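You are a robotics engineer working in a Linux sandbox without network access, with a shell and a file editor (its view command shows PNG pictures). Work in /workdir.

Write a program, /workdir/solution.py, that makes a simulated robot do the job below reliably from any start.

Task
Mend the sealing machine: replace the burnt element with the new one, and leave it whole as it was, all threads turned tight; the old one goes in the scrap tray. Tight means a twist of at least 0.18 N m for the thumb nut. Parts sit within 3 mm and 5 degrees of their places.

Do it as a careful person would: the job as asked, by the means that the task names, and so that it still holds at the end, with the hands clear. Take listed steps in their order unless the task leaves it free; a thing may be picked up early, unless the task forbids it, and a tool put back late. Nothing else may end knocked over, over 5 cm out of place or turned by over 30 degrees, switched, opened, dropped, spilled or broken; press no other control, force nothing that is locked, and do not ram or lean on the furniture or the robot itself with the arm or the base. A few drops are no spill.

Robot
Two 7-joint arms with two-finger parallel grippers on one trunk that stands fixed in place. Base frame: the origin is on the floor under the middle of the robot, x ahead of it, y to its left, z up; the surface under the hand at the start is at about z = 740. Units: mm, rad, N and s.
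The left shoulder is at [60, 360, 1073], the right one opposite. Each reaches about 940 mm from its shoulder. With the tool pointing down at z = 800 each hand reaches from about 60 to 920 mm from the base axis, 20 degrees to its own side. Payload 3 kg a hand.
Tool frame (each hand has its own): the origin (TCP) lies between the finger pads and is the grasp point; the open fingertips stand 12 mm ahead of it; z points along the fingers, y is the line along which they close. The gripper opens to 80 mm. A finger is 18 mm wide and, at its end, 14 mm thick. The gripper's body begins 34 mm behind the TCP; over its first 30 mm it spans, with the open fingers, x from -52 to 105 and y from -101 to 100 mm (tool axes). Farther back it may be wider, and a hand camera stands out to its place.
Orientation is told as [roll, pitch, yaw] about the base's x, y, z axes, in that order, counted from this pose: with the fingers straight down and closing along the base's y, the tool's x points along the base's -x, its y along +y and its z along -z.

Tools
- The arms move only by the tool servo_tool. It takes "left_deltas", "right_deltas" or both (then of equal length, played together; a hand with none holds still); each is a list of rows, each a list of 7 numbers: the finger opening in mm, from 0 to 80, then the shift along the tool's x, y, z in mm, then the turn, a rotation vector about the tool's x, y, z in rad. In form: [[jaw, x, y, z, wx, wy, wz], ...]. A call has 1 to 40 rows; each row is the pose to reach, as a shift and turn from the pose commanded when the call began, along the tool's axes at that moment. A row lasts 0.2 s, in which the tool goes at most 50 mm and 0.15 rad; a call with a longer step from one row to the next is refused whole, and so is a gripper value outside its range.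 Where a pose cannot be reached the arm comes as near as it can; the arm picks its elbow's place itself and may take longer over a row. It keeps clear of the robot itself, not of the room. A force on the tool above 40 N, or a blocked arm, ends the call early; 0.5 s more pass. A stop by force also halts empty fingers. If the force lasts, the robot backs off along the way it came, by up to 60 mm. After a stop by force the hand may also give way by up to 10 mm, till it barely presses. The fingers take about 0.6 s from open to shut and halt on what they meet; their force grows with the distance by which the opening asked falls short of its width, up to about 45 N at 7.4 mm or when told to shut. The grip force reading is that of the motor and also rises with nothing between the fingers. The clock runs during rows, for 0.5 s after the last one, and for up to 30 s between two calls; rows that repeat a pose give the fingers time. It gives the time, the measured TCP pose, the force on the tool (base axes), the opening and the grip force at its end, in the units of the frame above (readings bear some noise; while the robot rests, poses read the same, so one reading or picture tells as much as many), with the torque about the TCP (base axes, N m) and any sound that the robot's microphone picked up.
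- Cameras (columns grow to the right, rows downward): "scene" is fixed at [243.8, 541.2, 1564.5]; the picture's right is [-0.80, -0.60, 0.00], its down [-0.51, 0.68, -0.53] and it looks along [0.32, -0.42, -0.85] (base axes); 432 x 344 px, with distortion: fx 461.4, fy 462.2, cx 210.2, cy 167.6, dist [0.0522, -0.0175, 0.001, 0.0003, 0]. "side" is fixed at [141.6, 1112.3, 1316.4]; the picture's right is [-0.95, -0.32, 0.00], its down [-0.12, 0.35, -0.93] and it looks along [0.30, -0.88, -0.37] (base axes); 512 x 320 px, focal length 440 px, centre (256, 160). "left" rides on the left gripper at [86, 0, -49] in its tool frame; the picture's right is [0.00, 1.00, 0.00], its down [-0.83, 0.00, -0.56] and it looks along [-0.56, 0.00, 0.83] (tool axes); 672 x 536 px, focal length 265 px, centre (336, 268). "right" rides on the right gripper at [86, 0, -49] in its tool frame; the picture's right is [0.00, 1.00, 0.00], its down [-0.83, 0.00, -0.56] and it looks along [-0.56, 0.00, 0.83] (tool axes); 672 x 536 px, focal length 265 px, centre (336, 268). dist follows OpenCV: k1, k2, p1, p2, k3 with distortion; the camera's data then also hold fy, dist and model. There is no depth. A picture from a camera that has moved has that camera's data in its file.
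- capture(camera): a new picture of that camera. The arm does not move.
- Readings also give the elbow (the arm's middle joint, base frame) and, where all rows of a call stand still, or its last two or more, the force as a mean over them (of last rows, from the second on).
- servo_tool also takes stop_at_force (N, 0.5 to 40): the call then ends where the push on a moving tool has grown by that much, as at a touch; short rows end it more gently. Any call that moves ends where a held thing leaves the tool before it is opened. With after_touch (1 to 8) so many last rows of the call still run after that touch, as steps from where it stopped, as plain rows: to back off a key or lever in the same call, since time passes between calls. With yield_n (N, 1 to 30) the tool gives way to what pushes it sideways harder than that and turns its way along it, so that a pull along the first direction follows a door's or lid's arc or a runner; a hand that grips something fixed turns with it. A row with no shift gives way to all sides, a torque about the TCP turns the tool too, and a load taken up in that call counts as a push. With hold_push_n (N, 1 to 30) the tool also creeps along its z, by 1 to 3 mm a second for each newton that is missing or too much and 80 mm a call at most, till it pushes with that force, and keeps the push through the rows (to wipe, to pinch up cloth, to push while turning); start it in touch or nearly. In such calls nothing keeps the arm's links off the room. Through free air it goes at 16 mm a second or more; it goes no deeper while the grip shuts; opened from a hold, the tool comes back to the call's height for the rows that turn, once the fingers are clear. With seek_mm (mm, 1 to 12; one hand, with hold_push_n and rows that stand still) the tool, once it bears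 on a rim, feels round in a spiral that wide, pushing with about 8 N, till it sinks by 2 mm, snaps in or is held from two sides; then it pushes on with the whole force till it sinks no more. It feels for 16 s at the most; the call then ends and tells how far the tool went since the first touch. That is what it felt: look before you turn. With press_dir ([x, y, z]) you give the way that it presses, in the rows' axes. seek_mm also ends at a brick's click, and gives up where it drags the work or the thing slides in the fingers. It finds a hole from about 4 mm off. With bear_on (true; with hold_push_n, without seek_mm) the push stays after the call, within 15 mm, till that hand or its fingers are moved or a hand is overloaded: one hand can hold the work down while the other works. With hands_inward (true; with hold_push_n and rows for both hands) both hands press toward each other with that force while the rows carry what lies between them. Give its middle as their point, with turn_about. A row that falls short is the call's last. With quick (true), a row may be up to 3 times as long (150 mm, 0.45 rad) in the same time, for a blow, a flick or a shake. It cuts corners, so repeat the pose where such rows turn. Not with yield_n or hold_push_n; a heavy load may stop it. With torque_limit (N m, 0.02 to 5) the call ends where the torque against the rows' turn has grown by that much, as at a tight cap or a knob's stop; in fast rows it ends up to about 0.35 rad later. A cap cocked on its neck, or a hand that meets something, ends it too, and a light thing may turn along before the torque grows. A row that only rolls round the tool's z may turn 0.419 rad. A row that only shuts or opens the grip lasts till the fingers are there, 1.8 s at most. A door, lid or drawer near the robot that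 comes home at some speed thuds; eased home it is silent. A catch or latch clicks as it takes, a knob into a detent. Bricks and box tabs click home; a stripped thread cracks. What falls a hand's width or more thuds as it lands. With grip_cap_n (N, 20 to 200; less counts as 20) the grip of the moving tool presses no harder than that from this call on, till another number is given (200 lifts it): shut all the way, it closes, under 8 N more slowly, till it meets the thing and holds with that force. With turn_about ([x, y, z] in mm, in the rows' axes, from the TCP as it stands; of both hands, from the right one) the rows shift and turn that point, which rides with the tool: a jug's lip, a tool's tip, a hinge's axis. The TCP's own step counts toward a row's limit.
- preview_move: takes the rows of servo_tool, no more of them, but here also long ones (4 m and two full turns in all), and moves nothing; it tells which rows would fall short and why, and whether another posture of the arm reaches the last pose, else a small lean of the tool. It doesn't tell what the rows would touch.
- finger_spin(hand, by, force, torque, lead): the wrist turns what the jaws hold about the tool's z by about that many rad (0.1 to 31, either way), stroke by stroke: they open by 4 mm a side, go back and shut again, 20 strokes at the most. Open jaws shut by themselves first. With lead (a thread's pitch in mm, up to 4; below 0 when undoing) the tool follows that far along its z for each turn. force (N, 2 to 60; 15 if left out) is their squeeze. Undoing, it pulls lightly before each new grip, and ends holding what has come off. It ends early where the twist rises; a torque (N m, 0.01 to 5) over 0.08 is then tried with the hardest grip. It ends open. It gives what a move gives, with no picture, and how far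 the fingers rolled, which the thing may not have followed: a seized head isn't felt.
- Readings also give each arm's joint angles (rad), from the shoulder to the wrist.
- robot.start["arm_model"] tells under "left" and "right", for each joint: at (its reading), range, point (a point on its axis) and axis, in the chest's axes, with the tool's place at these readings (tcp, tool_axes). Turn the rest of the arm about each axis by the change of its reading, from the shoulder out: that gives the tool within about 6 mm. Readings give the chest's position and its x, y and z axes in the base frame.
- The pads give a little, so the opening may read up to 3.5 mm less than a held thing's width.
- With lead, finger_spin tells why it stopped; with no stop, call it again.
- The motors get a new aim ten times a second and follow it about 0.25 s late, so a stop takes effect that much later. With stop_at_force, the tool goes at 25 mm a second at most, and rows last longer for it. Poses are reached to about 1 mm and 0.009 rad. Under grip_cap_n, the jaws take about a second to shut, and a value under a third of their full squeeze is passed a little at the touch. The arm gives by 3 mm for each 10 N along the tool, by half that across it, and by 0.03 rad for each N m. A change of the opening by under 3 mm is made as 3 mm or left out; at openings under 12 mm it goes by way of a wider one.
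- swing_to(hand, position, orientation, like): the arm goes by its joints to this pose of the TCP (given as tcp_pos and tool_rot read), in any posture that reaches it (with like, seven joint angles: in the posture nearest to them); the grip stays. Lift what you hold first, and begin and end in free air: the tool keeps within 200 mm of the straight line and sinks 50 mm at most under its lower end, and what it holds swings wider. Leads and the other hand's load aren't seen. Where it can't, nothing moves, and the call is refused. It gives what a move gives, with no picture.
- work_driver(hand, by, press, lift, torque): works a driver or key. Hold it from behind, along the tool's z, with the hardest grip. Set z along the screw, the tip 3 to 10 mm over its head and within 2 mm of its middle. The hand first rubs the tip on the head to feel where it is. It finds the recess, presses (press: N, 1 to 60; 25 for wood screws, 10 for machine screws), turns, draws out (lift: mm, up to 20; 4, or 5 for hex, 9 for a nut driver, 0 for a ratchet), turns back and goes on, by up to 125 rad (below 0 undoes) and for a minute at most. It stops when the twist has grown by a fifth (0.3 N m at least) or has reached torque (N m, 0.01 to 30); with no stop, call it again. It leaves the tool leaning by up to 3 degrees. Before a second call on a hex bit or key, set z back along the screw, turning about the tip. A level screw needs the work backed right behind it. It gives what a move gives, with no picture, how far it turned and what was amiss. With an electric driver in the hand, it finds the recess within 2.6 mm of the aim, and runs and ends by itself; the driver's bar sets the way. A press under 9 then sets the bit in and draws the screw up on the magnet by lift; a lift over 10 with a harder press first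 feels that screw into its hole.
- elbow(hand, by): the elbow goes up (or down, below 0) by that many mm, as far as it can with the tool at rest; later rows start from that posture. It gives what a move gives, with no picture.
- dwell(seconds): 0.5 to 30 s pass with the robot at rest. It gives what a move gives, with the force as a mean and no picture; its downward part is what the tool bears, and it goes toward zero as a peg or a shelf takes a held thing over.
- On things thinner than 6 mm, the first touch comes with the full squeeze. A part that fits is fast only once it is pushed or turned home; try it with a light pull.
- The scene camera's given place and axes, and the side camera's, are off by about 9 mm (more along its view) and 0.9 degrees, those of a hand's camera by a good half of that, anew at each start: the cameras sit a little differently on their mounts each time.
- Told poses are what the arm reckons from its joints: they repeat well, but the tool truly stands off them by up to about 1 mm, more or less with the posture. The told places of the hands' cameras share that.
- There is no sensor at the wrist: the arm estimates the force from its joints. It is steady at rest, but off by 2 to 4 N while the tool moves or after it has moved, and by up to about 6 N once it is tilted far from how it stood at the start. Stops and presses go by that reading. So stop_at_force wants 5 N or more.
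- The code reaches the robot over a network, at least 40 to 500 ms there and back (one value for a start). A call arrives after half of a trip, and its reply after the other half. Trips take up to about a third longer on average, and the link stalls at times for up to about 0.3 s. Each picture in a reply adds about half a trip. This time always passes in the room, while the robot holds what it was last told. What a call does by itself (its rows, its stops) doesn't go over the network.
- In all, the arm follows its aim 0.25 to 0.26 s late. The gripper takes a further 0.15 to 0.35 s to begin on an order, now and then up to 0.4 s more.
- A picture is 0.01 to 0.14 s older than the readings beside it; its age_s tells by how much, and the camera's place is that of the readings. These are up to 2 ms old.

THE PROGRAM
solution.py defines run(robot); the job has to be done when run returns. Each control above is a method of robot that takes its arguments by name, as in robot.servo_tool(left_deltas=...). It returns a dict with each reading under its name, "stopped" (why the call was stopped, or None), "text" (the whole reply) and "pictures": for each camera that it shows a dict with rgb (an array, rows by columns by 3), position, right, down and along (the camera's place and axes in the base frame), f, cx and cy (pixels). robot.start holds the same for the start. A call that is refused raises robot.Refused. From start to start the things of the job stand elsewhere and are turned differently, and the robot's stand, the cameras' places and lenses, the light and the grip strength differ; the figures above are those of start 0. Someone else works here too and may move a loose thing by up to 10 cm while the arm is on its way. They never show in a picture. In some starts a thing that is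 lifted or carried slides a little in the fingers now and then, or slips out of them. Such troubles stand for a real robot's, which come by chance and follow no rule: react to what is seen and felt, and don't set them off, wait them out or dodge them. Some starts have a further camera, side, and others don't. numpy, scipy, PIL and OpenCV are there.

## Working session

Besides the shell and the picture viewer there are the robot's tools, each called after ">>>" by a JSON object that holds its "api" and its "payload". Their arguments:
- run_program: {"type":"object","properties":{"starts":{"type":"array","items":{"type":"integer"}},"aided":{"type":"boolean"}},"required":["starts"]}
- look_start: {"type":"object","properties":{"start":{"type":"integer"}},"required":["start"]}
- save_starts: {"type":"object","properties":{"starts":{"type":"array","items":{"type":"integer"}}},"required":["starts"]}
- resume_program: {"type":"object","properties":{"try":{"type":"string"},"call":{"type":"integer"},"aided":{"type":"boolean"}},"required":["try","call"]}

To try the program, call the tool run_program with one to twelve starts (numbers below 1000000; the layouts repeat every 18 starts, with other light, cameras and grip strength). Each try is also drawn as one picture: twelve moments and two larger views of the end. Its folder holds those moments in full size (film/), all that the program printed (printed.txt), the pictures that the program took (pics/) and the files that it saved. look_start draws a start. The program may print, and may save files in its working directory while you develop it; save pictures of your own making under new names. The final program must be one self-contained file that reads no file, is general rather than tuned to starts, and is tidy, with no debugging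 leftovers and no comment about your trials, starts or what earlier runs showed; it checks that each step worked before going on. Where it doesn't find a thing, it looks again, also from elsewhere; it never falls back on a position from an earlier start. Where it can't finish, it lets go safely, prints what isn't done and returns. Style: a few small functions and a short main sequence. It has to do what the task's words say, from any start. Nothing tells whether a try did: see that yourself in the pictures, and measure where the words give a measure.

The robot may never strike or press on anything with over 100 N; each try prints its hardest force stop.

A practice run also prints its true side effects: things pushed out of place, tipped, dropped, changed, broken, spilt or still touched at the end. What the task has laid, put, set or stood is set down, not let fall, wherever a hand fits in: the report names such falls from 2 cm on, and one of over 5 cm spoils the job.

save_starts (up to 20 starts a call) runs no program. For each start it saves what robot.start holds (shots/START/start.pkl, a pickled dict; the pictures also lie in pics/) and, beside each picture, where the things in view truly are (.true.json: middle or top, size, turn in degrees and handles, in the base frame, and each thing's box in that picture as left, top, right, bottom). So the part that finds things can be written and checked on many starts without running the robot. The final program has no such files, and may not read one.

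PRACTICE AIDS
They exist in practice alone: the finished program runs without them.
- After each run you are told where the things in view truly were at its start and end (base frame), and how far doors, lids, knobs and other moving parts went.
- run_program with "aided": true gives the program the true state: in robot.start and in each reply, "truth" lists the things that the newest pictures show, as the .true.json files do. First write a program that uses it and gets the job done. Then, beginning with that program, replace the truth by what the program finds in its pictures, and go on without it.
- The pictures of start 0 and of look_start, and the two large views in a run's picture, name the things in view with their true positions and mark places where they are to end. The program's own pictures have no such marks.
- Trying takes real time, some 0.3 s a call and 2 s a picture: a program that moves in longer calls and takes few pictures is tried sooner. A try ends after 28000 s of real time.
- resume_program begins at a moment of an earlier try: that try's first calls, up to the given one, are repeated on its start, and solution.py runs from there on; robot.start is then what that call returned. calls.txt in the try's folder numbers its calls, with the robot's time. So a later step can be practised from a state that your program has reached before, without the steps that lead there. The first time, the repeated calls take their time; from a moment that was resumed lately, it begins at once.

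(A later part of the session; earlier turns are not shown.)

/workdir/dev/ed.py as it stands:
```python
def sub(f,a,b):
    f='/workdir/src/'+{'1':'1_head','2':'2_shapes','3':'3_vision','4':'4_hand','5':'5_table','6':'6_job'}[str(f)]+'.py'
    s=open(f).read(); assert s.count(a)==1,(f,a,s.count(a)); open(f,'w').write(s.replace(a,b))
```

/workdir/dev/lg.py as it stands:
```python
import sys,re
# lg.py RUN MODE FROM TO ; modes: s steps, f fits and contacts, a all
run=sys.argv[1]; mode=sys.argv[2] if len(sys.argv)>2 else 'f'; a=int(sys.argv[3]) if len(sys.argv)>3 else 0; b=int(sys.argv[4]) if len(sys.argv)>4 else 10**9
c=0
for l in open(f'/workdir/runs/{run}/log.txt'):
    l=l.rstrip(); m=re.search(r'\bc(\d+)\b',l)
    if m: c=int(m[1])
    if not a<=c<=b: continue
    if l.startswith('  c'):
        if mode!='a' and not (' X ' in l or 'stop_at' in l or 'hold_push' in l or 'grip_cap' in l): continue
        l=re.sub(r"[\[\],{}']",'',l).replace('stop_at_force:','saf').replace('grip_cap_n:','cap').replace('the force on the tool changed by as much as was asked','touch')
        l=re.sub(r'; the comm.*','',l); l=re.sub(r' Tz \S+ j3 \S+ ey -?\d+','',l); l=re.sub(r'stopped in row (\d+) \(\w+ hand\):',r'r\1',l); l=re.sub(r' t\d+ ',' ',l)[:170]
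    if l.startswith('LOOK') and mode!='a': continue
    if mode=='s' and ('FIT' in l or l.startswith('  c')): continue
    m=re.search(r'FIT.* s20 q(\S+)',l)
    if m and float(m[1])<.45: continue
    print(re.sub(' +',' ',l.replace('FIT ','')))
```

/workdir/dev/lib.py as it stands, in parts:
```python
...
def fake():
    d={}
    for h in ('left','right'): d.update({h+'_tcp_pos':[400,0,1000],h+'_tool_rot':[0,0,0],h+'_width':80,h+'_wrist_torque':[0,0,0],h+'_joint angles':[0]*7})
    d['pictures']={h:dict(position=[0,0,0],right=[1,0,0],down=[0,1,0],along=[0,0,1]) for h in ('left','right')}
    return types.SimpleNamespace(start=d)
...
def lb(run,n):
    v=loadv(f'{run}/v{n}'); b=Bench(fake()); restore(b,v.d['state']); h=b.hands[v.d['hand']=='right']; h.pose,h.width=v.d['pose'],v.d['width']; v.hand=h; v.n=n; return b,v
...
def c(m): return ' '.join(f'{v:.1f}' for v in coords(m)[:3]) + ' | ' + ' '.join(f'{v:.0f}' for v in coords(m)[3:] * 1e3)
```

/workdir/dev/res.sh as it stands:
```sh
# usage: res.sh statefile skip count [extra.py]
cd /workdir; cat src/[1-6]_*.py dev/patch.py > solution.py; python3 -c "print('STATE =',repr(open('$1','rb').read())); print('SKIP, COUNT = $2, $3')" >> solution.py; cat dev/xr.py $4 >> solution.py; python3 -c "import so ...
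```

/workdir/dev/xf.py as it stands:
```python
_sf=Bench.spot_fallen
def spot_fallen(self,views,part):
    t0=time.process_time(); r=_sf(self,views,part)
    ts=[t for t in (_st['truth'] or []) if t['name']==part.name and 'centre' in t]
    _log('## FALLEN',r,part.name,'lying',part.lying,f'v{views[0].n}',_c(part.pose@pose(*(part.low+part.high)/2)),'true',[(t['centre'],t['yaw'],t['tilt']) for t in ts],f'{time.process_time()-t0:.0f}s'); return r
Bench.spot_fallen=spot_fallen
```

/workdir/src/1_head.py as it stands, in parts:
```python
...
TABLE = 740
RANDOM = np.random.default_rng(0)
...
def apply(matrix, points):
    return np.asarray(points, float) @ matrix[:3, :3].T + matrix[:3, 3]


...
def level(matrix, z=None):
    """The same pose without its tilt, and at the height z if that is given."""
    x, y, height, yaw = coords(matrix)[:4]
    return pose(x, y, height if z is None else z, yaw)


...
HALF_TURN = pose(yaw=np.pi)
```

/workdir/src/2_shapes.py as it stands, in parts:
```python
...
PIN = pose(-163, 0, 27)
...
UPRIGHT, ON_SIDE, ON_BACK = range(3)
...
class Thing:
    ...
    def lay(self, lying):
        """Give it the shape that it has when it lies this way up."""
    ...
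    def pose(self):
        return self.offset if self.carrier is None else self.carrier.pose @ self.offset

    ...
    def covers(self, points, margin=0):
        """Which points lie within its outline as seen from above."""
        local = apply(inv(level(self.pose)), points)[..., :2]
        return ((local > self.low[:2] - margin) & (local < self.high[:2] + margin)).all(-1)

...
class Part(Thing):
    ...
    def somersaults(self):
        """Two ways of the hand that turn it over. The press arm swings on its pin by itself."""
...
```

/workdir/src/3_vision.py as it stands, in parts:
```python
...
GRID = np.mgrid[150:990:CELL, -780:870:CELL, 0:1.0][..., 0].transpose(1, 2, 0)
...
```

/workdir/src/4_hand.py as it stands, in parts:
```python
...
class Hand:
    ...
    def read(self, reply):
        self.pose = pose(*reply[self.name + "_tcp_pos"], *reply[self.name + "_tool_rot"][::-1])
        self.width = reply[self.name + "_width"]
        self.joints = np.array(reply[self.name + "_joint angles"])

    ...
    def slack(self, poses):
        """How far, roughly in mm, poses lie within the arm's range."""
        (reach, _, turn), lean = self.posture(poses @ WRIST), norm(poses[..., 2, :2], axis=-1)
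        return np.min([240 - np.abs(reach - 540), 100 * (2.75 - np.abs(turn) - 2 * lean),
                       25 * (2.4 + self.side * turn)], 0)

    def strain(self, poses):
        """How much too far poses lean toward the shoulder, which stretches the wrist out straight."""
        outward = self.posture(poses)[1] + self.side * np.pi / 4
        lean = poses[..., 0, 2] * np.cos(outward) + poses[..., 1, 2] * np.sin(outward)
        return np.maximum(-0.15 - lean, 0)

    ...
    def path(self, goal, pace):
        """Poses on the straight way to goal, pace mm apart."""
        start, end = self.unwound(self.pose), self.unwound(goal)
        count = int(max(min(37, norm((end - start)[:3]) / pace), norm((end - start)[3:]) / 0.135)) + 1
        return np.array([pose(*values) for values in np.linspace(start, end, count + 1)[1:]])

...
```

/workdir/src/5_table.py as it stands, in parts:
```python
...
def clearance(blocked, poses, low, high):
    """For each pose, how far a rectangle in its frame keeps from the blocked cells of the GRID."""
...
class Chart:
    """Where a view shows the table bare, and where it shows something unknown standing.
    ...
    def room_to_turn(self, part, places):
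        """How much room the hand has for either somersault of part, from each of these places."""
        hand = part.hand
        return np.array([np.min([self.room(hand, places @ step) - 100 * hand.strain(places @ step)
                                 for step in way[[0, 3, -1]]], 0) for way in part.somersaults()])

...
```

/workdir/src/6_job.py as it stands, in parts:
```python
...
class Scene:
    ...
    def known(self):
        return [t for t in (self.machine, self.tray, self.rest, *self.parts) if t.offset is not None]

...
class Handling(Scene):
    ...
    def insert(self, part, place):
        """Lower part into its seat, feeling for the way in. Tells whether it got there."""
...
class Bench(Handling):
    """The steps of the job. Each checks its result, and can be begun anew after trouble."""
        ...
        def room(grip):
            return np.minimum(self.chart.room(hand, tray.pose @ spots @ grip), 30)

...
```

```bash
cd /workdir; python3 dev/lg.py 038_start48 f | grep -v '^ v[0-9]' | cut -c1-165 | head -70; cat /tmp/t10.txt | cut -c1-140
```

```text
== refit press arm c2 t0 cpu2
== park press arm c2 t0 cpu2
== look_round press arm c3 t0 cpu2
## FALLEN True press arm lying 2 v3 718.8 -461.5 764.4 | 13 -7 -9 true [([718.0, -461.0, 760.0], -179.0, 178)] 10s
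 -> look_round None 731.3 -461.6 741.8 | 13 -7 -9
== take press arm c14 t1800 cpu13
== retrieve press arm c14 t1800 cpu13
== drag press arm c14 t1800 cpu14
 c20 r n15 saf 8 731.3 -461.2 799.1 -1.574 -0.005 0.004 w 0.0 F -0.5 0.5 2.2
 c21 r n15 saf 5 731.4 -461.3 796.3 -1.574 -0.005 0.004 w 0.0 F -1.1 -0.9 2.0 X r7 touch
 c22 r n28 hold_push_n: 8 732.2 -405.6 796.2 -1.574 -0.005 0.011 w 0.0 F -1.8 1.0 8.4
 -> drag None 731.3 -406.6 741.8 | 13 -7 -9
!! TROUBLE retrieve the fingers cannot get at the press arm
 -> retrieve None 731.3 -406.6 741.8 | 13 -7 -9
!! TROUBLE take the fingers cannot get at the press arm
 -> take None 731.3 -406.6 741.8 | 13 -7 -9
!! TROUBLE park the fingers cannot get at the press arm
 -> park None 731.3 -406.6 741.8 | 13 -7 -9
!! TROUBLE refit the fingers cannot get at the press arm
 -> refit None 731.3 -406.6 741.8 | 13 -7 -9
== refit press arm c22 t1839 cpu14
== park press arm c22 t1839 cpu14
 c26 r n2 cap 200 386.0 -340.6 1110.0 -0.004 0.0 0.002 w 79.9 F 0.3 1.5 1.3
== look_round press arm c27 t1849 cpu14
## FALLEN True press arm lying 2 v7 719.4 -409.1 764.1 | 103 -5 -6 true [([719.0, -408.0, 760.0], -174.0, 178)] 11s
 -> look_round None 731.7 -407.9 741.5 | 103 -5 -6
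== take press arm c38 t1871 cpu26
== retrieve press arm c38 t1871 cpu26
 c44 r n21 saf 8 731.6 -408.5 766.5 0.11 -0.004 -0.002 w 52.0 F 0.7 2.1 1.1
 c45 r n2 cap 200 731.5 -408.3 766.6 0.11 -0.005 0.0 w 31.9 F 0.7 1.4 1.5
 c46 r n6 saf 18 731.2 -408.3 768.5 0.11 -0.004 0.0 w 31.9 F -0.4 1.6 -1.5
 -> retrieve right -0.5 0.1 -26.3 | -6 1 1
 -> take right -0.5 0.1 -26.3 | -6 1 1
== set_down press arm c49 t1910 cpu29
 c52 r n22 saf 10 654.2 -395.5 804.9 -0.005 -0.003 -0.009 w 31.9 F 1.4 0.3 -0.8
 c54 r n4 saf 10 653.5 -394.5 798.2 -0.014 -0.005 0.003 w 31.9 F -0.1 1.0 -1.6
 c57 r n40 saf 6 654.5 -395.4 766.6 -0.005 -0.007 0.002 w 31.9 F 0.7 1.6 -1.0 X r35 touch
 c58 r n2 cap 200 653.7 -395.2 766.5 -0.005 -0.005 0.002 w 41.8 F 2.3 2.4 2.8
 -> set_down None 653.4 -395.1 740.0 | -13 0 0
== turn_over press arm c62 t1940 cpu31
 c66 r n25 saf 8 492.2 -393.9 755.8 -0.005 0.004 0.005 w 75.8 F -2.6 0.1 1.4
 c67 r n2 cap 20 492.2 -393.9 755.8 -0.004 0.004 0.005 w 59.9 F -2.6 0.3 1.5
 c68 r n7 saf 20 492.1 -394.6 802.0 -0.012 0.0 0.0 w 59.9 F 0.2 1.1 -0.2
 c69 r n30 saf 20 532.5 -394.3 1073.4 -0.005 0.002 -0.002 w 59.9 F 0.8 3.3 -0.3
 c70 r n3 saf 20 532.8 -395.1 1072.3 -0.014 -0.004 0.003 w 59.9 F 0.4 2.7 -2.4
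 c71 r n20 saf 20 704.2 -394.8 1049.8 -0.005 -0.011 -0.002 w 59.9 F 2.7 0.2 12.6
 c72 r n14 saf 20 795.2 -398.0 982.4 -0.009 0.009 0.001 w 59.9 F -0.9 2.0 1.3
 c73 r n10 saf 20 841.2 -397.1 924.8 -0.007 -0.002 -0.002 w 59.9 F -2.1 -0.9 -0.3
 c74 r n17 saf 20 813.5 -397.0 786.5 -0.009 0.004 -0.002 w 59.9 F 3.3 0.8 2.1
 c75 r n14 saf 6 813.0 -396.9 766.8 -0.008 -0.003 0.002 w 59.9 F -0.9 1.3 3.3
 c76 r n2 cap 200 812.8 -397.1 764.7 -0.008 -0.003 0.002 w 76.0 F 0.7 0.4 2.1
 -> turn_over None 654.9 -395.8 740.0 | 3134 0 0
!! TROUBLE park the press arm may not be upright yet
 -> park None 654.9 -395.8 740.0 | 3134 0 0
!! TROUBLE refit the press arm may not be upright yet
 -> refit None 654.9 -395.8 740.0 | 3134 0 0
== refit press arm c76 t2003 cpu31
== park press arm c76 t2003 cpu31
 c80 r n2 cap 200 386.4 -340.6 1110.3 -0.004 0.002 0.0 w 79.9 F 0.0 1.6 1.1
== look_round press arm c81 t2013 cpu31
## FALLEN True press arm lying 0 v15 667.8 -395.2 762.7 | 3127 -4 -2 true [([666.0, -395.0, 763.0], -1.0, 0)] 9s
 -> look_round None 654.3 -395.0 740.1 | 3127 -4 -2
== take press arm c92 t2034 cpu41
== retrieve press arm c92 t2034 cpu41
 c98 r n21 saf 8 654.5 -395.0 765.3 -0.009 0.003 -0.004 w 51.8 F -1.3 1.7 0.7
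 c99 r n2 cap 200 654.6 -395.0 765.4 -0.009 0.003 -0.004 w 32.0 F -1.5 1.6 1.0
 c100 r n6 saf 18 654.4 -395.5 767.5 -0.009 0.003 -0.004 w 32.0 F 0.1 1.0 -2.0
 -> retrieve right -1.3 0.1 -25.5 | 3141 -4 0
 -> take right -1.3 0.1 -25.5 | 3141 -4 0
== set_down press arm c103 t2070 cpu43
032_start22 v51 burnt element True L0 q0.73 err [0.34 0.18 0.31] ypr [91.  3. -2.] true z775.0 yaw -90.0 tilt 4 17s
032_start22 v55 burnt element True L0 q0.77 err [0.88 0.08 0.67] ypr [81. -0. -4.] true z769.0 yaw -100.0 tilt 0 17s
032_start23 v31 thumb nut True L0 q0.95 err [ 0.73 -0.04  0.35] ypr [-59.   0.   0.] true z746.0 yaw 18.0 tilt 0 1s
032_start23 v66 new element True L0 q0.82 err [1.01 0.47 0.92] ypr [160.  -0.  -0.] true z760.0 yaw -21.0 tilt 0 15s
032_start23 v95 clamp frame True L0 q0.71 err [ 0.47  0.41 -0.86] ypr [137.  -3.  13.] true z758.0 yaw -43.0 tilt 13 70s
032_start23 v116 clamp frame True L0 q0.74 err [ 1.13 -0.13  0.  ] ypr [111.   0.  -0.] true z745.0 yaw -69.0 tilt 0 11s
032_start25 v31 thumb nut True L0 q0.82 err [-0.09 -0.28  0.25] ypr [-0. -0. -0.] true z746.0 yaw 69.0 tilt 0 2s
032_start25 v57 burnt element True L0 q0.81 err [0.36 0.48 0.72] ypr [65.  0. -0.] true z802.0 yaw -115.0 tilt 0 11s
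032_start25 v68 burnt element True L0 q0.84 err [0.33 0.08 0.86] ypr [178.   6.  -0.] true z759.0 yaw 178.0 tilt 6 18s
032_start25 v82 new element True L0 q0.74 err [0.05 0.47 1.27] ypr [27.  0. -0.] true z744.0 yaw 27.0 tilt 0 7s
032_start25 v124 thumb nut True L0 q0.93 err [0.57 0.07 0.35] ypr [-177.    0.    0.] true z746.0 yaw 86.0 tilt 0 1s
032_start25 v153 press arm True L0 q0.60 err [-0.06 -0.79 -0.14] ypr [ 23.   1. -48.] true z761.0 yaw -157.0 tilt 51 145s
032_start25 v166 press arm True L0 q0.63 err [ 1.02 -0.15  0.1 ] ypr [ 28.   1. -49.] true z761.0 yaw -152.0 tilt 51 152s
032_start25 v179 press arm True L0 q0.67 err [-0.05  0.09 -0.69] ypr [ 42.   1. -48.] true z761.0 yaw -138.0 tilt 51 147s
032_start25 v192 press arm True L0 q0.66 err [0.33 0.34 0.39] ypr [ 17.   1. -50.] true z761.0 yaw -163.0 tilt 51 170s
032_start25 v205 press arm True L0 q0.64 err [ 0.71 -0.54 -0.46] ypr [ 35.   1. -49.] true z761.0 yaw -145.0 tilt 51 157s
032_start25 v218 press arm True L0 q0.58 err [ 0.8  -0.04 -0.04] ypr [ 18.   1. -48.] true z761.0 yaw -162.0 tilt 51 178s
032_start25 v232 press arm True L0 q0.70 err [ 0.63  0.07 -0.83] ypr [ 51.   1. -49.] true z761.0 yaw -128.0 tilt 51 165s
032_start25 v245 press arm True L0 q0.70 err [ 0.04 -0.09 -0.88] ypr [ 42.   1. -49.] true z761.0 yaw -138.0 tilt 51 153s
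032_start25 v258 press arm True L0 q0.63 err [ 0.84  0.29 -0.45] ypr [ 33.   1. -48.] true z761.0 yaw -146.0 tilt 51 161s
032_start28 v24 thumb nut True L0 q0.85 err [-0.84 -0.42 -0.11] ypr [-0. -0.  0.] true z746.0 yaw 55.0 tilt 0 1s
032_start28 v67 new element True L0 q0.85 err [ 0.04 -0.35  0.01] ypr [77.  3. -4.] true z808.0 yaw 77.0 tilt 4 9s
032_start29 v23 thumb nut True L0 q0.47 err [ -39.95 -201.25   -7.9 ] ypr [ 0.  2. 24.] true z809.0 yaw -100.0 tilt 0 10s
032_start29 v28 thumb nut True L0 q0.85 err [-0.77  0.79  0.36] ypr [ 0. -1.  3.] true z809.0 yaw -105.0 tilt 0 7s
032_start29 v32 thumb nut True L0 q0.80 err [-0.15  0.81  0.23] ypr [ 0. -1.  2.] true z809.0 yaw -105.0 tilt 0 7s
032_start29 v37 thumb nut True L0 q0.82 err [-1.24  0.24  0.46] ypr [0. 0. 2.] true z809.0 yaw -98.0 tilt 0 7s
032_start29 v42 thumb nut True L0 q0.82 err [-0.51  0.63  0.34] ypr [ 0. -0.  2.] true z809.0 yaw -121.0 tilt 0 7s
032_start29 v48 thumb nut True L0 q0.83 err [-0.04  1.2  -0.38] ypr [ 0. -1.  0.] true z809.0 yaw -76.0 tilt 0 7s
032_start29 v53 thumb nut True L0 q0.77 err [-0.22  0.05  0.38] ypr [-0.  0. -0.] true z809.0 yaw -49.0 tilt 0 8s
032_start29 v57 thumb nut True L0 q0.80 err [-1.29  0.73  1.13] ypr [ 0. -1.  2.] true z809.0 yaw -43.0 tilt 0 8s
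032_start29 v61 thumb nut True L0 q0.79 err [-0.46  1.23  0.92] ypr [-0. -2.  2.] true z809.0 yaw -42.0 tilt 0 8s
032_start30 v37 clamp frame True L0 q0.72 err [-0.32 -1.17  0.52] ypr [-92.   0.   0.] true z745.0 yaw -92.0 tilt 0 10s
032_start30 v56 burnt element True L0 q0.83 err [ 0.83 -1.15  1.  ] ypr [68.  0. -1.] true z802.0 yaw -113.0 tilt 0 14s
032_start30 v72 new element True L0 q0.82 err [-0.36 -0.83  0.63] ypr [2. 0. 1.] true z760.0 yaw 2.0 tilt 0 20s
033_start25 v3 press arm True L0 q0.59 err [ 0.41 -0.45  0.55] ypr [ 23.   1. -49.] true z761.0 yaw -157.0 tilt 51 156s
034_start37 v108 press arm True L0 q0.65 err [ 1.58 -0.48 -0.13] ypr [ 8. -0. -0.] true z763.0 yaw -173.0 tilt 0 11s
034_start38 v138 press arm True L2 q0.62 err [-0.29  0.62  4.23] ypr [-25.  -0.   0.] true z760.0 yaw 154.0 tilt 178 148s
035_start38 v10 press arm True L2 q0.67 err [-0.92 -0.46  3.81] ypr [ 3. -0. -0.] true z760.0 yaw -177.0 tilt 178 12s
036_start38 v10 press arm True L2 q0.64 err [-0.75 -0.36  3.96] ypr [ 3. -0. -0.] true z760.0 yaw -177.0 tilt 178 13s
037_start44 v86 thumb nut True L0 q0.98 err [0.03 0.1  0.19] ypr [-54.  -0.  -0.] true z746.0 yaw 18.0 tilt 0 1s
037_start46 v131 press arm True L2 q0.72 err [-0.12 -0.93  2.98] ypr [36. -0. -1.] true z760.0 yaw -144.0 tilt 178 12s
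037_start47 v76 tape cover True L0 q0.85 err [-0.35  0.8   1.1 ] ypr [78. -0. -0.] true z746.0 yaw -102.0 tilt 0 7s
037_start47 v89 tape cover True 701.7 269.4 740.6 | 1223 3 6 no truth
037_start47 v93 tape cover True L2 q0.62 err [-0.64  0.54  1.06] ypr [71.  0.  0.] true z746.0 yaw 71.0 tilt 180 7s
037_start48 v118 press arm True L0 q0.53 err [ 0.96 -0.61 -0.21] ypr [68.  0.  1.] true z834.0 yaw -112.0 tilt 0 119s
037_start48 v139 press arm True L2 q0.60 err [ 0.59 -0.54  4.05] ypr [ 1. -0. -0.] true z760.0 yaw -179.0 tilt 178 121s
037_start50 v75 tape cover True L0 q0.87 err [ 0.36 -0.41  0.75] ypr [16.  0. -0.] true z746.0 yaw 16.0 tilt 0 6s
037_start52 v25 thumb nut True L0 q0.75 err [ 0.4   0.63 -0.36] ypr [-0. -1. -0.] true z815.0 yaw -25.0 tilt 0 3s
037_start53 v53 burnt element True L0 q0.72 err [ 0.38 -1.49  1.09] ypr [78. -0.  3.] true z802.0 yaw -102.0 tilt 0 9s
037_start53 v69 new element True L1 q0.66 err [ 0.58 -0.14  1.7 ] ypr [144.   0.  -0.] true z747.0 yaw -36.0 tilt 96 8s
```

```bash
cd /workdir; sh dev/res.sh runs/037_start47/s398.pkl 7 1 dev/xf.py && echo ok
```

```text
ok
```

>>> {"api": "resume_program", "payload": {"try": "037_start47", "call": 398, "aided": true}}

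```text
start 47: the program ran to its end; ended at 1100 s after 25 calls; force stops 0; side effects: mend cover is still touched; picture: runs/039_start47/film.png
truly, at the start (base frame, mm): sealing machine middle [478.0, 46.0, 795.0], turned -101.0 degrees; new element middle [500.0, 321.0, 760.0], turned 10.0 degrees; tape cover middle [488.0, 65.0, 804.0], turned -101.0 degrees; clamp frame middle [488.0, 65.0, 805.0], turned -101.0 degrees; press arm middle [485.0, 52.0, 834.0], turned -101.0 degrees; thumb nut middle [509.0, 180.0, 809.0], turned -101.0 degrees; thumb nut middle [466.0, -50.0, 809.0], turned -101.0 degrees; burnt element middle [488.0, 65.0, 802.0], turned -101.0 degrees; scrap tray top [515.0, -300.0, 744.0], turned 72.0 degrees; scrap tray middle [515.0, -300.0, 752.0], turned -108.0 degrees; spares rest middle [500.0, 321.0, 748.0], turned -80.0 degrees; leaflet middle [834.0, -22.0, 873.0], turned -90.0 degrees
truly, at the end (base frame, mm): sealing machine middle [478.0, 47.0, 795.0], turned -101.0 degrees; new element middle [487.0, 66.0, 802.0], turned -101.0 degrees; tape cover middle [702.0, 268.0, 890.0], turned 70.0 degrees; clamp frame middle [426.0, 588.0, 745.0], turned -84.0 degrees; press arm middle [750.0, -396.0, 763.0], turned -143.0 degrees; thumb nut middle [413.0, 391.0, 746.0], turned 95.0 degrees; thumb nut middle [444.0, -411.0, 746.0], turned -1.0 degrees; burnt element middle [518.0, -302.0, 748.0], turned 162.0 degrees; scrap tray top [515.0, -300.0, 744.0], turned 72.0 degrees; spares rest middle [500.0, 321.0, 748.0], turned -80.0 degrees; leaflet middle [834.0, -22.0, 873.0], turned -90.0 degrees; tea towel middle [674.0, 570.0, 763.0], its own corners [[736.0, 672.0, 774.0], [622.0, 653.0, 741.0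], [667.0, 523.0, 798.0], [770.0, 506.0, 745.0]], 26% lying open; scrap tray middle [515.0, -300.0, 752.0], turned -108.0 degrees
Trying again: there is no room for the tape cover.
Trying again: there is no room for the tape cover.
Trying again: there is no room for the tape cover.
Trying again: there is no room for the tape cover.
Trying again: there is no room for the tape cover.
Trying again: there is no room for the tape cover.
Trying again: there is no room for the tape cover.
Trying again: there is no room for the tape cover.
Trying again: there is no room for the tape cover.
Trying again: there is no room for the tape cover.
Trying again: there is no room for the tape cover.
Trying again: there is no room for the tape cover.
Trying again: there is no room for the tape cover.
Stopped: there is no room for the tape cover. Not done: refit the tape cover, refit the clamp frame, refit the thumb nut, refit the thumb nut, tighten the thumb nut, tighten the thumb nut, refit the press arm.
```

```bash
cd /workdir; python3 dev/lg.py 039_start47 f | grep -v '^ v[0-9]' | cut -c1-165 | head -16; cat > dev/t12.py <<'E'
exec(open('/workdir/dev/lib.py').read())
run,n0,n1,name=sys.argv[1],int(sys.argv[2]),int(sys.argv[3]),sys.argv[4]
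b,v=lb(run,n1); b0,v0=lb(run,n0)
part=[p for p in b.parts if p.name==name][0]; hand=part.hand
bb,_=lb(run,n0+3); 
p0=[p for p in bb.parts if p.name==name][0]
ch=Chart(v0,bb.known()); ch.things=b.known()
part.lay(2)
draws = RANDOM.uniform([250, 120, TABLE, -np.pi], [820, 760, TABLE, np.pi], (15000, 4))
places = np.array([pose(*draw) for draw in draws * [1, hand.side, 1, 1]])
way=part.somersaults()[0]
taken=~ch.bare
for t in ch.things: taken|=t.covers(GRID)&(t is not part)
foot=clearance(taken,places,part.low,part.high)-10
R={'foot':foot}
for k in (0,3,-1):
    P=places@way[k]; R[f'room{k}']=ch.room(hand,P); R[f'slack{k}']=hand.slack(P); R[f'strain{k}']=-100*hand.strain(P)
for k,r in R.items(): print(k,(r>-8).mean().round(3),((r>-8)&(foot>-8)).mean().round(3))
tot=np.min([foot,ch.room_to_turn(part,places)[0]],0); i=tot.argmax(); print(tot[i],c(places[i]),{k:round(float(r[i])) for k,r in R.items()})
im=np.zeros(GRID.shape[:2]+(3,),np.uint8); im[ch.bare]=160; im[ch.unknown]=(0,160,0); im[ch.walls]=(0,0,160)
for t in ch.things: im[t.covers(GRID)]=(200,100,0)
cv2.imwrite('/workdir/v.png',cv2.resize(im[::-1,::-1],None,fx=2,fy=2,interpolation=0))
E
python3 dev/t12.py 039_start47 2 6 'tape cover'
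```

```text
 c3 l n2 cap 200 386.1 340.2 1110.1 0.003 0.0 -0.002 w 80.0 F 0.8 2.1 -1.0
== refit tape cover c4 t1026 cpu1
== park tape cover c4 t1026 cpu1
== look_round tape cover c5 t1026 cpu2
## FALLEN True tape cover lying 2 v3 701.8 269.4 746.8 | 1224 1 7 true [] 75s
 -> look_round None 701.8 269.4 740.6 | 1224 1 7
== take tape cover c16 t1048 cpu77
== retrieve tape cover c16 t1048 cpu77
 c20 l n24 saf 8 701.6 269.8 756.4 1.22 0.002 0.005 w 57.9 F 2.0 1.6 0.2
 c21 l n2 cap 20 701.6 269.8 756.4 1.22 0.002 0.005 w 37.1 F 1.9 1.7 0.1
 c22 l n6 saf 18 701.7 269.8 759.3 1.22 0.002 0.005 w 37.1 F 2.0 1.5 -1.0
 -> retrieve left -0.7 1.2 -12.0 | 2 -11 -99
 -> take left -0.7 1.2 -12.0 | 2 -11 -99
!! TROUBLE park there is no room for the tape cover
 -> park left -0.7 1.2 -12.0 | 2 -11 -99
!! TROUBLE refit there is no room for the tape cover
foot 0.038 0.038
room0 0.049 0.001
slack0 0.506 0.02
strain0 0.681 0.027
room3 0.11 0.004
slack3 0.159 0.006
strain3 0.547 0.022
room-1 0.301 0.006
slack-1 0.74 0.031
strain-1 1.0 0.038
-21.840329667841555 623.2 220.2 740.0 | -1527 0 0 {'foot': -1, 'room0': -22, 'slack0': 54, 'strain0': 0, 'room3': 1, 'slack3': 1, 'strain3': -18, 'room-1': 12, 'slack-1': 44, 'strain-1': 0}
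```

View /workdir/v.png

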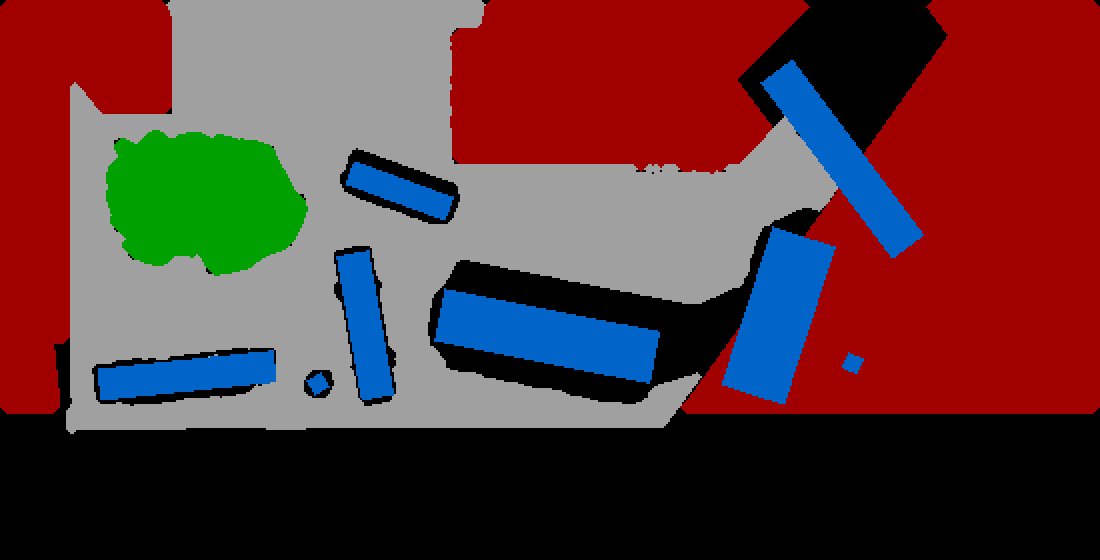

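```bash
cd /workdir; python3 - <<'E'
import sys; sys.path.insert(0,'/workdir/dev')
from ed import sub
sub(5,'''        lowest = poses[0, 2, 3] + 29 - 100 * norm(poses[0, 2, :2])
''','''        lowest = apply(poses[0], GRIPPER)[:, 2].min() - 6
''')
sub(2,'''def underside(width):
    """Points all over the underside of a gripper, its camera and its wrist, in its hand's frame."""
    patches = [((-34, 34), (-101, 101), 35), ((-105, -34), (-25, 25), 35),
               ((-33, 52), (-101, 101), 90), ((-55, 55), (-55, 55), 230)]
    for side, (*span, z) in product((1, -1), ((0, 14, -12), (14, 17, 2), (17, 28, 14))):
        patches.append(((-9, 9), side * (width / 2 + np.array(span)), z))
    return np.array([point for *spans, z in patches for point in
                     product(*[np.linspace(*span, int(np.ptp(span) / 7) + 2) for span in spans], [z])])


BOTH = (1, -1)
''','''def dots(*patches):
    """Points all over level rectangles, each given by its ranges in x and y and its height."""
    return np.array([point for *spans, z in patches for point in
                     product(*[np.linspace(*span, int(np.ptp(span) / 7) + 2) for span in spans], [z])])


def underside(width):
    """Points all over the underside of a gripper with its fingers, in its hand's frame."""
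    steps = product(BOTH, ((0, 14, -12), (14, 17, 2), (17, 28, 14)))
    return np.vstack([GRIPPER, dots(*[((-9, 9), side * (width / 2 + np.array(span)), z)
                                      for side, (*span, z) in steps])])


BOTH = (1, -1)
GRIPPER = dots(((-34, 34), (-101, 101), 35), ((-105, -34), (-25, 25), 35),
               ((-33, 52), (-101, 101), 90), ((-55, 55), (-55, 55), 230))
''')
sub(5,'''- 100 * hand.strain(places @ step)''','''- 25 * hand.strain(places @ step)''')
sub(5,'''        if part.lying == ON_BACK:
            rooms[-1] = np.minimum(rooms[-1], self.room_to_turn(part, places).max(0))
''','')
sub(5,'''        cost -= 0.15 * rooms[0].clip(None, 100)
''','''        cost -= 0.15 * rooms[0].clip(None, 100)
        if part.lying == ON_BACK:
            cost -= 3 * self.room_to_turn(part, places).max(0).clip(None, 15)
''')
E
python3 dev/t12.py 039_start47 2 6 'tape cover';  sh dev/res.sh runs/037_start47/s398.pkl 7 1 dev/xf.py && echo ok
```

```text
foot 0.038 0.038
room0 0.195 0.003
slack0 0.506 0.02
strain0 0.681 0.027
room3 0.066 0.002
slack3 0.159 0.006
strain3 0.547 0.022
room-1 0.301 0.006
slack-1 0.74 0.031
strain-1 1.0 0.038
-18.48528137423857 438.6 410.9 740.0 | -725 0 0 {'foot': -18, 'room0': 34, 'slack0': 65, 'strain0': 0, 'room3': -3, 'slack3': -3, 'strain3': -53, 'room-1': 34, 'slack-1': 34, 'strain-1': 0}
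ok
```

>>> {"api": "resume_program", "payload": {"try": "037_start47", "call": 398, "aided": true}}

```text
start 47: the program ran to its end; ended at 1362 s after 142 calls; force stops 0; side effects: none; picture: runs/040_start47/film.png
truly, at the start (base frame, mm): sealing machine middle [478.0, 46.0, 795.0], turned -101.0 degrees; new element middle [500.0, 321.0, 760.0], turned 10.0 degrees; tape cover middle [488.0, 65.0, 804.0], turned -101.0 degrees; clamp frame middle [488.0, 65.0, 805.0], turned -101.0 degrees; press arm middle [485.0, 52.0, 834.0], turned -101.0 degrees; thumb nut middle [509.0, 180.0, 809.0], turned -101.0 degrees; thumb nut middle [466.0, -50.0, 809.0], turned -101.0 degrees; burnt element middle [488.0, 65.0, 802.0], turned -101.0 degrees; scrap tray top [515.0, -300.0, 744.0], turned 72.0 degrees; scrap tray middle [515.0, -300.0, 752.0], turned -108.0 degrees; spares rest middle [500.0, 321.0, 748.0], turned -80.0 degrees; leaflet middle [834.0, -22.0, 873.0], turned -90.0 degrees
truly, at the end (base frame, mm): sealing machine middle [478.0, 47.0, 795.0], turned -101.0 degrees; new element middle [487.0, 66.0, 802.0], turned -101.0 degrees; tape cover middle [486.0, 66.0, 804.0], turned -101.0 degrees; clamp frame middle [426.0, 588.0, 745.0], turned -84.0 degrees; press arm middle [750.0, -396.0, 763.0], turned -143.0 degrees; thumb nut middle [413.0, 391.0, 746.0], turned 95.0 degrees; thumb nut middle [444.0, -411.0, 746.0], turned -1.0 degrees; burnt element middle [518.0, -302.0, 748.0], turned 162.0 degrees; scrap tray top [515.0, -300.0, 744.0], turned 72.0 degrees; spares rest middle [500.0, 321.0, 748.0], turned -80.0 degrees; scrap tray middle [515.0, -300.0, 752.0], turned -108.0 degrees
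Trying again: the tape cover may not be upright yet.
```

```bash
cd /workdir; python3 dev/lg.py 040_start47 f | grep -v '^ v[0-9]' | grep -v -- '->' | cut -c1-150 | sed -n 9,42p; sh dev/res.sh runs/037_start53/s313.pkl 6 1 dev/xf.py && echo ok
```

```text
 c21 l n2 cap 20 702.1 269.9 756.5 1.222 0.004 0.009 w 37.1 F 0.9 0.0 -0.4
 c22 l n6 saf 18 702.2 269.9 759.5 1.222 0.004 0.009 w 37.1 F 0.5 0.2 -0.9
== set_down tape cover c25 t1077 cpu13
 c28 l n28 saf 10 658.9 218.6 774.9 1.431 0.0 -0.11 w 37.1 F 1.9 2.5 0.3
 c30 l n4 saf 10 658.2 217.7 767.8 1.431 0.005 -0.121 w 37.1 F 1.9 2.3 -0.4
 c32 l n24 saf 6 658.5 217.5 757.8 1.431 0.005 -0.121 w 37.1 F 1.2 2.3 -0.3 X r15 touch
 c33 l n2 cap 20 659.2 217.6 758.0 1.431 0.005 -0.121 w 47.0 F 1.2 2.6 -0.8
== turn_over tape cover c37 t1105 cpu15
 c43 l n25 saf 8 653.4 160.1 755.9 -1.709 0.552 0.002 w 55.0 F 1.3 2.9 0.8
 c44 l n2 cap 20 653.2 160.0 755.8 -1.709 0.552 0.0 w 37.4 F 1.3 3.0 0.5
 c45 l n5 saf 20 653.9 160.3 776.8 -1.709 0.552 0.0 w 37.4 F 0.9 3.2 0.3
 c46 l n14 saf 20 656.4 177.3 895.3 -1.709 0.552 0.0 w 37.4 F 1.0 2.9 -1.1
 c47 l n16 saf 20 656.7 178.1 895.4 -1.716 -1.302 0.005 w 37.4 F 1.9 1.1 -2.1
 c48 l n10 saf 20 665.6 252.0 881.5 -1.705 -1.204 -0.002 w 37.4 F 2.3 1.0 -2.0
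 c49 l n7 saf 20 674.3 295.5 866.1 -1.705 -0.9 -0.002 w 37.8 F 1.6 4.9 15.0
 c50 l n6 saf 20 676.4 316.4 840.8 -1.719 -0.555 0.007 w 29.1 F 1.7 1.6 0.5 X r5 touch
 c51 l n10 saf 20 673.4 299.3 769.9 -1.709 -0.003 -0.002 w 0.0 F 0.6 2.2 -0.2
 c52 l n7 saf 6 673.1 298.9 760.5 -1.709 -0.005 -0.002 w 0.0 F 2.3 2.0 1.0
 c53 l n2 cap 200 673.0 299.1 760.6 -1.709 -0.002 0.005 w 54.7 F 2.0 2.0 0.3
!! TROUBLE park the tape cover may not be upright yet
!! TROUBLE refit the tape cover may not be upright yet
== refit tape cover c53 t1160 cpu15
== park tape cover c53 t1160 cpu15
 c57 l n2 cap 200 385.9 340.1 1109.5 0.0 -0.004 -0.001 w 79.7 F 0.7 2.0 -1.8
== look_round tape cover c58 t1170 cpu16
## FALLEN True tape cover lying 0 v11 700.4 190.2 747.2 | 1854 0 -10 true [([701.0, 189.0, 746.0], -74.0, 0)] 6s
== take tape cover c70 t1192 cpu22
== retrieve tape cover c70 t1192 cpu22
 c77 l n24 saf 8 683.9 247.9 756.8 -1.283 -0.002 0.011 w 40.6 F 0.0 2.5 0.4
 c78 l n2 cap 20 683.9 247.9 756.9 -1.284 -0.002 0.011 w 20.5 F -0.1 2.5 0.6
 c79 l n6 saf 18 683.7 248.1 759.4 -1.285 0.002 0.01 w 20.5 F -0.3 2.8 -0.4
== set_down tape cover c82 t1230 cpu25
 c89 l n27 saf 10 663.4 221.4 778.7 0.904 -0.189 0.023 w 20.5 F 1.0 2.7 1.1
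 c91 l n4 saf 10 664.3 223.0 772.2 0.904 -0.188 0.021 w 20.5 F 1.0 3.3 1.3
ok
```

```bash
cd /workdir; python3 - <<'E'
import sys; sys.path.insert(0,'/workdir/dev')
from ed import sub
sub(2,'''# The hand's way as it turns a part end over end: advance and height in lengths of the part, lean.
SOMERSAULT = [(0, 0, 0.55), (0, 0.15, 0.55), (0.13, 1.01, 0.55), (0.13, 1.01, -1.3), (0.67, 0.91, -1.2),
              (0.97, 0.75, -0.9), (1.11, 0.54, -0.5), (1.02, 0.1, 0), (1.02, 0.03, 0)]

''','''
def somersault(length, lean):
    """The hand's way as it lifts one end of a part and takes it over the other, toward -x.

    With lean, the hand itself tips the part past the upright before that touches the table.
    """
    way = [(0, 15.5, 0.55), (0, 60, 0.55), (0, length + 16, 0.55), (0, length + 16, -1.3)]
    for angle in np.linspace(0, 1.5, 8):
        way.append((-length * (np.sin(angle) + 0.12 * np.sin(2 * angle)), 6 + length * np.cos(angle),
                    max(1.5 * (angle - 1.5), -1.3)))
    return np.array([pose(x, 0, z, 0, pitch * lean) for x, z, pitch in way])

''')
sub(2,'''            way = np.array([pose(PIN[0, 3] + 315 * x, 0, 15 + 315 * z) for x, z, _ in SOMERSAULT])
            return np.array([way, way @ HALF_TURN])
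        end, length = self.high[0] - 22, 2 * self.high[0] - 22
        way = np.array([pose(end - length * x, 0, 16 + length * z, 0, lean) for x, z, lean in SOMERSAULT])
        return np.array([way, HALF_TURN @ way])
''','''            way = level(PIN, 0) @ HALF_TURN @ somersault(315, lean=False)
            return way, way @ HALF_TURN
        way = pose(self.high[0] - 22) @ somersault(2 * self.high[0] - 22, lean=True)
        return way, HALF_TURN @ way
''')
sub(5,"way[[0, 3, -1]]","way[[0, 3, 6, -1]]")
E
python3 - <<'E'
exec(open('/workdir/dev/lib.py').read())
b=Bench(fake())
for p in b.arm,b.cover:
    p.lay(2); print([c(m) for m in p.somersaults()[0]])
E
sh dev/res.sh runs/037_start53/s313.pkl 6 1 dev/xf.py && echo ok
```

```text
['-163.0 0.0 15.5 | 3142 0 0', '-163.0 0.0 60.0 | 3142 0 0', '-163.0 0.0 331.0 | 3142 0 0', '-163.0 0.0 331.0 | 3142 0 0', '-163.0 0.0 321.0 | 3142 0 0', '-80.3 -0.0 313.8 | 3142 0 0', '-3.5 -0.0 292.5 | 3142 0 0', '62.1 -0.0 258.1 | 3142 0 0', '112.5 -0.0 212.2 | 3142 0 0', '145.3 -0.0 156.8 | 3142 0 0', '159.7 -0.0 94.6 | 3142 0 0', '156.5 -0.0 28.3 | 3142 0 0']
['58.0 0.0 15.5 | 0 550 0', '58.0 0.0 60.0 | 0 550 0', '58.0 0.0 154.0 | 0 550 0', '58.0 0.0 154.0 | 0 -1300 0', '58.0 0.0 144.0 | 0 -1300 0', '21.8 0.0 140.8 | 0 -1300 0', '-11.9 0.0 131.5 | 0 -1300 0', '-40.6 0.0 116.5 | 0 -1286 0', '-62.7 0.0 96.3 | 0 -964 0', '-77.1 0.0 72.1 | 0 -643 0', '-83.4 0.0 44.8 | 0 -321 0', '-82.0 0.0 15.8 | 0 0 0']
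ok
```

>>> {"api": "resume_program", "payload": {"try": "037_start53", "call": 313, "aided": true}}

```text
start 53: the program ran to its end; ended at 2309 s after 674 calls; force stops 0; side effects: none; picture: runs/041_start53/film.png
truly, at the start (base frame, mm): sealing machine middle [469.0, -8.0, 795.0], turned -101.0 degrees; new element middle [479.0, 366.0, 760.0], turned -13.0 degrees; tape cover middle [479.0, 10.0, 804.0], turned -101.0 degrees; clamp frame middle [479.0, 10.0, 805.0], turned -101.0 degrees; press arm middle [477.0, -2.0, 834.0], turned -101.0 degrees; thumb nut middle [502.0, 125.0, 809.0], turned -101.0 degrees; thumb nut middle [456.0, -104.0, 809.0], turned -101.0 degrees; burnt element middle [479.0, 10.0, 802.0], turned -101.0 degrees; scrap tray top [548.0, -251.0, 744.0], turned 90.0 degrees; scrap tray middle [548.0, -251.0, 752.0], turned -90.0 degrees; leaflet middle [810.0, 45.0, 873.0], turned -74.0 degrees; spares rest middle [479.0, 366.0, 748.0], turned -103.0 degrees
truly, at the end (base frame, mm): sealing machine middle [469.0, -8.0, 795.0], turned -102.0 degrees; new element middle [386.0, 243.0, 747.0], turned 85.0 degrees; tape cover middle [666.0, 340.0, 746.0], turned -63.0 degrees; clamp frame middle [433.0, 592.0, 745.0], turned -86.0 degrees; press arm middle [606.0, -399.0, 763.0], turned -178.0 degrees; thumb nut middle [454.0, 281.0, 746.0], turned 83.0 degrees; thumb nut middle [626.0, -145.0, 746.0], turned -18.0 degrees; burnt element middle [549.0, -252.0, 748.0], turned 180.0 degrees; scrap tray top [548.0, -251.0, 744.0], turned 90.0 degrees; spares rest middle [479.0, 366.0, 748.0], turned -103.0 degrees; scrap tray middle [548.0, -251.0, 752.0], turned -90.0 degrees
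Trying again: the new element may not be upright yet.
Trying again: the new element may not be upright yet.
Trying again: the new element may not be upright yet.
Trying again: the new element may not be upright yet.
Trying again: the new element may not be upright yet.
Trying again: the new element may not be upright yet.
Trying again: the new element is not where it was.
Trying again: the new element may not be upright yet.
Trying again: the new element may not be upright yet.
Trying again: the new element may not be upright yet.
Trying again: the new element may not be upright yet.
Trying again: the new element is not where it was.
Trying again: the new element may not be upright yet.
Stopped: the new element may not be upright yet. Not done: refit the new element, refit the tape cover, refit the clamp frame, refit the thumb nut, refit the thumb nut, tighten the thumb nut, tighten the thumb nut, refit the press arm.
```

```bash
cd /workdir; grep FALLEN runs/041_start53/log.txt | cut -c17-150; python3 dev/lg.py 041_start53 a 14 62 | grep -v -- '->' | cut -c1-150 | grep -v '^ v.* s20' | head -64
```

```text
ew element lying 1 v3 450.7 211.9 748.4 | 2510 -0 -2 true [([450.0, 212.0, 747.0], -36.0, 96)] 12s
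ew element lying 1 v11 548.3 240.0 748.5 | -2606 1 0 true [([548.0, 239.0, 747.0], 31.0, 96)] 14s
ew element lying 1 v19 559.9 251.3 748.1 | -2614 0 2 true [([559.0, 251.0, 747.0], 30.0, 96)] 11s
ew element lying 1 v27 391.5 230.9 748.3 | -1542 1 2 true [([391.0, 231.0, 747.0], 92.0, 96)] 17s
ew element lying 1 v35 387.7 236.7 749.3 | -1686 2 -0 true [([387.0, 237.0, 747.0], 84.0, 96)] 17s
ew element lying 1 v43 383.8 235.5 748.6 | -1541 -1 2 true [([383.0, 236.0, 747.0], 92.0, 96)] 16s
ew element lying 1 v51 387.9 226.8 749.3 | -1486 -0 1 true [([387.0, 226.0, 747.0], 95.0, 96)] 17s
ew element lying 1 v59 403.3 230.6 749.2 | -1409 -2 -3 true [([403.0, 230.0, 747.0], 99.0, 96)] 14s
ew element lying 1 v67 387.0 219.9 748.9 | -1540 1 1 true [([387.0, 220.0, 747.0], 92.0, 96)] 15s
ew element lying 1 v75 407.6 238.8 749.5 | -1409 -0 -1 true [([407.0, 238.0, 747.0], 99.0, 96)] 13s
ew element lying 1 v83 389.3 231.5 748.8 | -1511 -1 2 true [([389.0, 231.0, 747.0], 94.0, 96)] 16s
ew element lying 1 v91 384.7 233.6 748.5 | -1597 -0 2 true [([384.0, 233.0, 747.0], 89.0, 96)] 14s
ew element lying 1 v99 389.9 240.2 749.3 | -1492 -2 -3 true [([390.0, 240.0, 747.0], 95.0, 96)] 11s
ew element lying 1 v107 391.6 239.8 748.2 | -1460 -1 1 true [([391.0, 240.0, 747.0], 97.0, 96)] 12s
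 c14 l n10 458.9 299.8 900.5 0.628 -0.005 0.002 w 79.7 F 0.7 -1.3 -0.3
 c15 l n5 464.9 186.7 950.3 0.639 0.004 -0.004 w 79.7 F 0.0 -1.7 0.0
 c16 l swing 464.8 186.7 950.3 j3 0.082 ey 341
LOOK v5 c17 left 465.2 187.0 950.3 | 639 4 -5
 v3 new element s3 q0.69 at 450.8 211.9 740.8 | 2510 -0 -2 d 0.0 0.0 0.0 | 0 -0 -0
## FALLEN True new element lying 1 v3 450.7 211.9 748.4 | 2510 -0 -2 true [([450.0, 212.0, 747.0], -36.0, 96)] 12s
== take new element c17 t761 cpu15
== retrieve new element c17 t761 cpu15
 c18 l n5 457.7 299.8 900.5 0.639 0.004 -0.004 w 79.7 F -0.4 -3.2 -2.0
 c19 l n12 458.2 299.8 900.2 -0.63 -0.002 -0.002 w 79.7 F -0.7 -3.4 -0.9
 c20 l n4 450.4 211.9 899.0 -0.637 0.003 0.002 w 79.7 F 0.3 -2.1 -0.5
 c21 l n3 450.5 211.8 880.0 -0.628 0.0 0.007 w 28.6 F -0.3 -1.7 0.4
 c22 l n5 450.8 211.5 822.0 -0.634 0.002 0.0 w 28.6 F -0.8 -2.2 -0.4
 c23 l n25 saf 8 450.8 211.5 755.9 -0.634 0.002 0.0 w 28.6 F 0.6 -1.6 0.7
 c24 l n2 cap 20 450.8 211.5 755.9 -0.634 0.0 0.0 w 8.3 F 0.5 -1.6 0.7
 c25 l n6 saf 18 450.9 211.3 758.4 -0.634 0.002 0.0 w 8.3 F 0.7 -1.1 -0.5
 c26 l n7 450.8 211.8 772.7 -0.634 0.002 0.0 w 8.3 F 0.3 -2.2 -0.8
 c27 l n8 450.1 212.1 899.4 -0.632 -0.002 0.0 w 8.3 F 1.2 -1.4 -0.3
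LOOK v6 c28 left 450.0 212.2 899.4 | -633 -1 1
 v6 new element s2 q0.39 at 449.5 212.9 884.7 | 2506 10 -1 d 0.8 -0.3 -0.2 | -3 9 1
== set_down new element c28 t800 cpu19
 c29 l n11 546.1 243.3 900.3 0.545 0.04 0.052 w 8.3 F -1.3 -2.9 -0.9
LOOK v7 c30 left 546.5 243.3 900.6 | 544 41 52
 v7 new element s2 q0.68 at 545.5 243.2 886.5 | -2600 4 4 d -0.0 -0.2 -0.4 | 2 1 0
 c31 l n27 saf 10 545.5 244.1 776.1 0.553 0.051 0.056 w 8.3 F 0.8 -1.7 1.0
LOOK v8 c32 left 545.9 244.2 776.2 | 553 51 55
 v8 new element s2 q0.75 at 544.8 244.0 762.6 | -2593 -8 1 d 0.0 0.1 0.4 | -1 -3 -0
 c33 l n4 saf 10 546.0 243.9 769.6 0.545 0.04 0.063 w 8.3 F 0.8 -0.1 0.5
 c34 l n26 saf 6 546.3 244.0 755.7 0.544 0.035 0.061 w 8.3 F 1.2 -0.2 0.3 X r17 touch
 c35 l n2 cap 20 546.3 244.0 755.7 0.544 0.035 0.061 w 18.2 F 1.3 -0.3 0.2
 c36 l n6 547.7 242.8 785.6 0.544 0.035 0.061 w 18.2 F -2.3 -1.1 -1.5
 c37 l n10 548.2 243.9 900.1 0.545 0.042 0.061 w 18.2 F 0.9 -3.1 -0.4
 c38 l n5 458.0 299.5 899.6 0.545 0.042 0.061 w 18.2 F 0.6 -2.4 -0.1
 c39 l swing 457.9 299.6 899.5 j3 -0.058 ey 353
 c40 l n26 458.6 299.4 900.2 -2.604 0.0 0.002 w 18.2 F 0.1 -2.2 0.1
 c41 l swing 458.3 299.5 900.2 j3 -0.031 ey 354
 c42 l n5 555.8 249.6 900.1 -2.602 0.0 0.002 w 18.2 F -2.0 -0.4 -0.3
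LOOK v9 c43 left 555.5 250.2 900.0 | -2603 4 1
 v9 new element s3 q0.58 at 544.4 245.2 740.0 | -2605 -0 -0 d -0.1 -1.8 0.0 | -6 -0 -0
 v9 new element s3 q0.61 at 544.3 245.2 740.3 | -2606 -0 -2 d 0.0 0.0 0.0 | -0 -0 -0
== topple new element c43 t834 cpu22
 c44 l n5 458.0 299.1 900.8 -2.602 0.002 0.002 w 18.2 F 2.1 -2.2 1.5
 c45 l n26 458.1 299.7 899.9 0.539 0.003 -0.002 w 18.2 F -0.8 -1.6 -2.0
 c46 l n5 551.2 233.2 899.3 0.53 -0.003 0.002 w 18.2 F -2.2 -2.5 0.6
 c47 l swing 551.1 232.9 899.3 j3 0.003 ey 327
 c48 l n3 551.5 233.1 879.8 0.53 -0.003 0.0 w 50.2 F 0.4 -2.1 1.0
 c49 l n5 551.3 233.8 822.4 0.539 0.005 0.002 w 50.2 F 1.4 -4.1 0.5
 c50 l n24 saf 8 551.7 232.7 756.9 0.539 -0.004 0.002 w 50.2 F 1.9 -1.1 -0.3
 c51 l n28 saf 15 562.3 214.1 770.0 0.532 -0.002 -0.004 w 50.2 F 0.4 -2.0 -1.3
!! TROUBLE park the new element may not be upright yet
!! TROUBLE refit the new element may not be upright yet
== refit new element c51 t861 cpu22
== park new element c51 t861 cpu22
 c52 l n11 562.7 214.7 899.8 0.532 -0.002 -0.004 w 50.2 F 0.2 -2.1 -1.0
 c53 l n6 458.1 299.7 901.1 0.532 -0.002 -0.004 w 50.2 F 1.0 -1.9 -0.5
 c54 l swing 385.9 339.4 1110.7 j3 0.021 ey 364
 c55 l n2 cap 200 386.0 339.8 1110.6 -0.002 0.002 -0.002 w 80.0 F -0.8 -1.5 -0.6
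LOOK v10 c56 left 386.1 339.8 1110.7 | -1 3 -2
== look_round new element c56 t869 cpu22
 c57 l swing 457.8 300.1 900.6 j3 -0.012 ey 353
 c58 l n5 537.9 264.2 949.9 -1.236 -0.004 0.0 w 80.0 F -0.1 -2.5 -1.0
LOOK v11 c59 left 537.6 264.2 949.9 | -1236 -1 0
 c60 l n5 457.7 299.8 900.0 -1.236 -0.004 0.0 w 80.0 F -1.0 -1.3 -0.9
 c61 l n10 458.4 299.9 900.2 -0.23 0.0 -0.003 w 80.0 F -0.5 -1.4 -2.4
```

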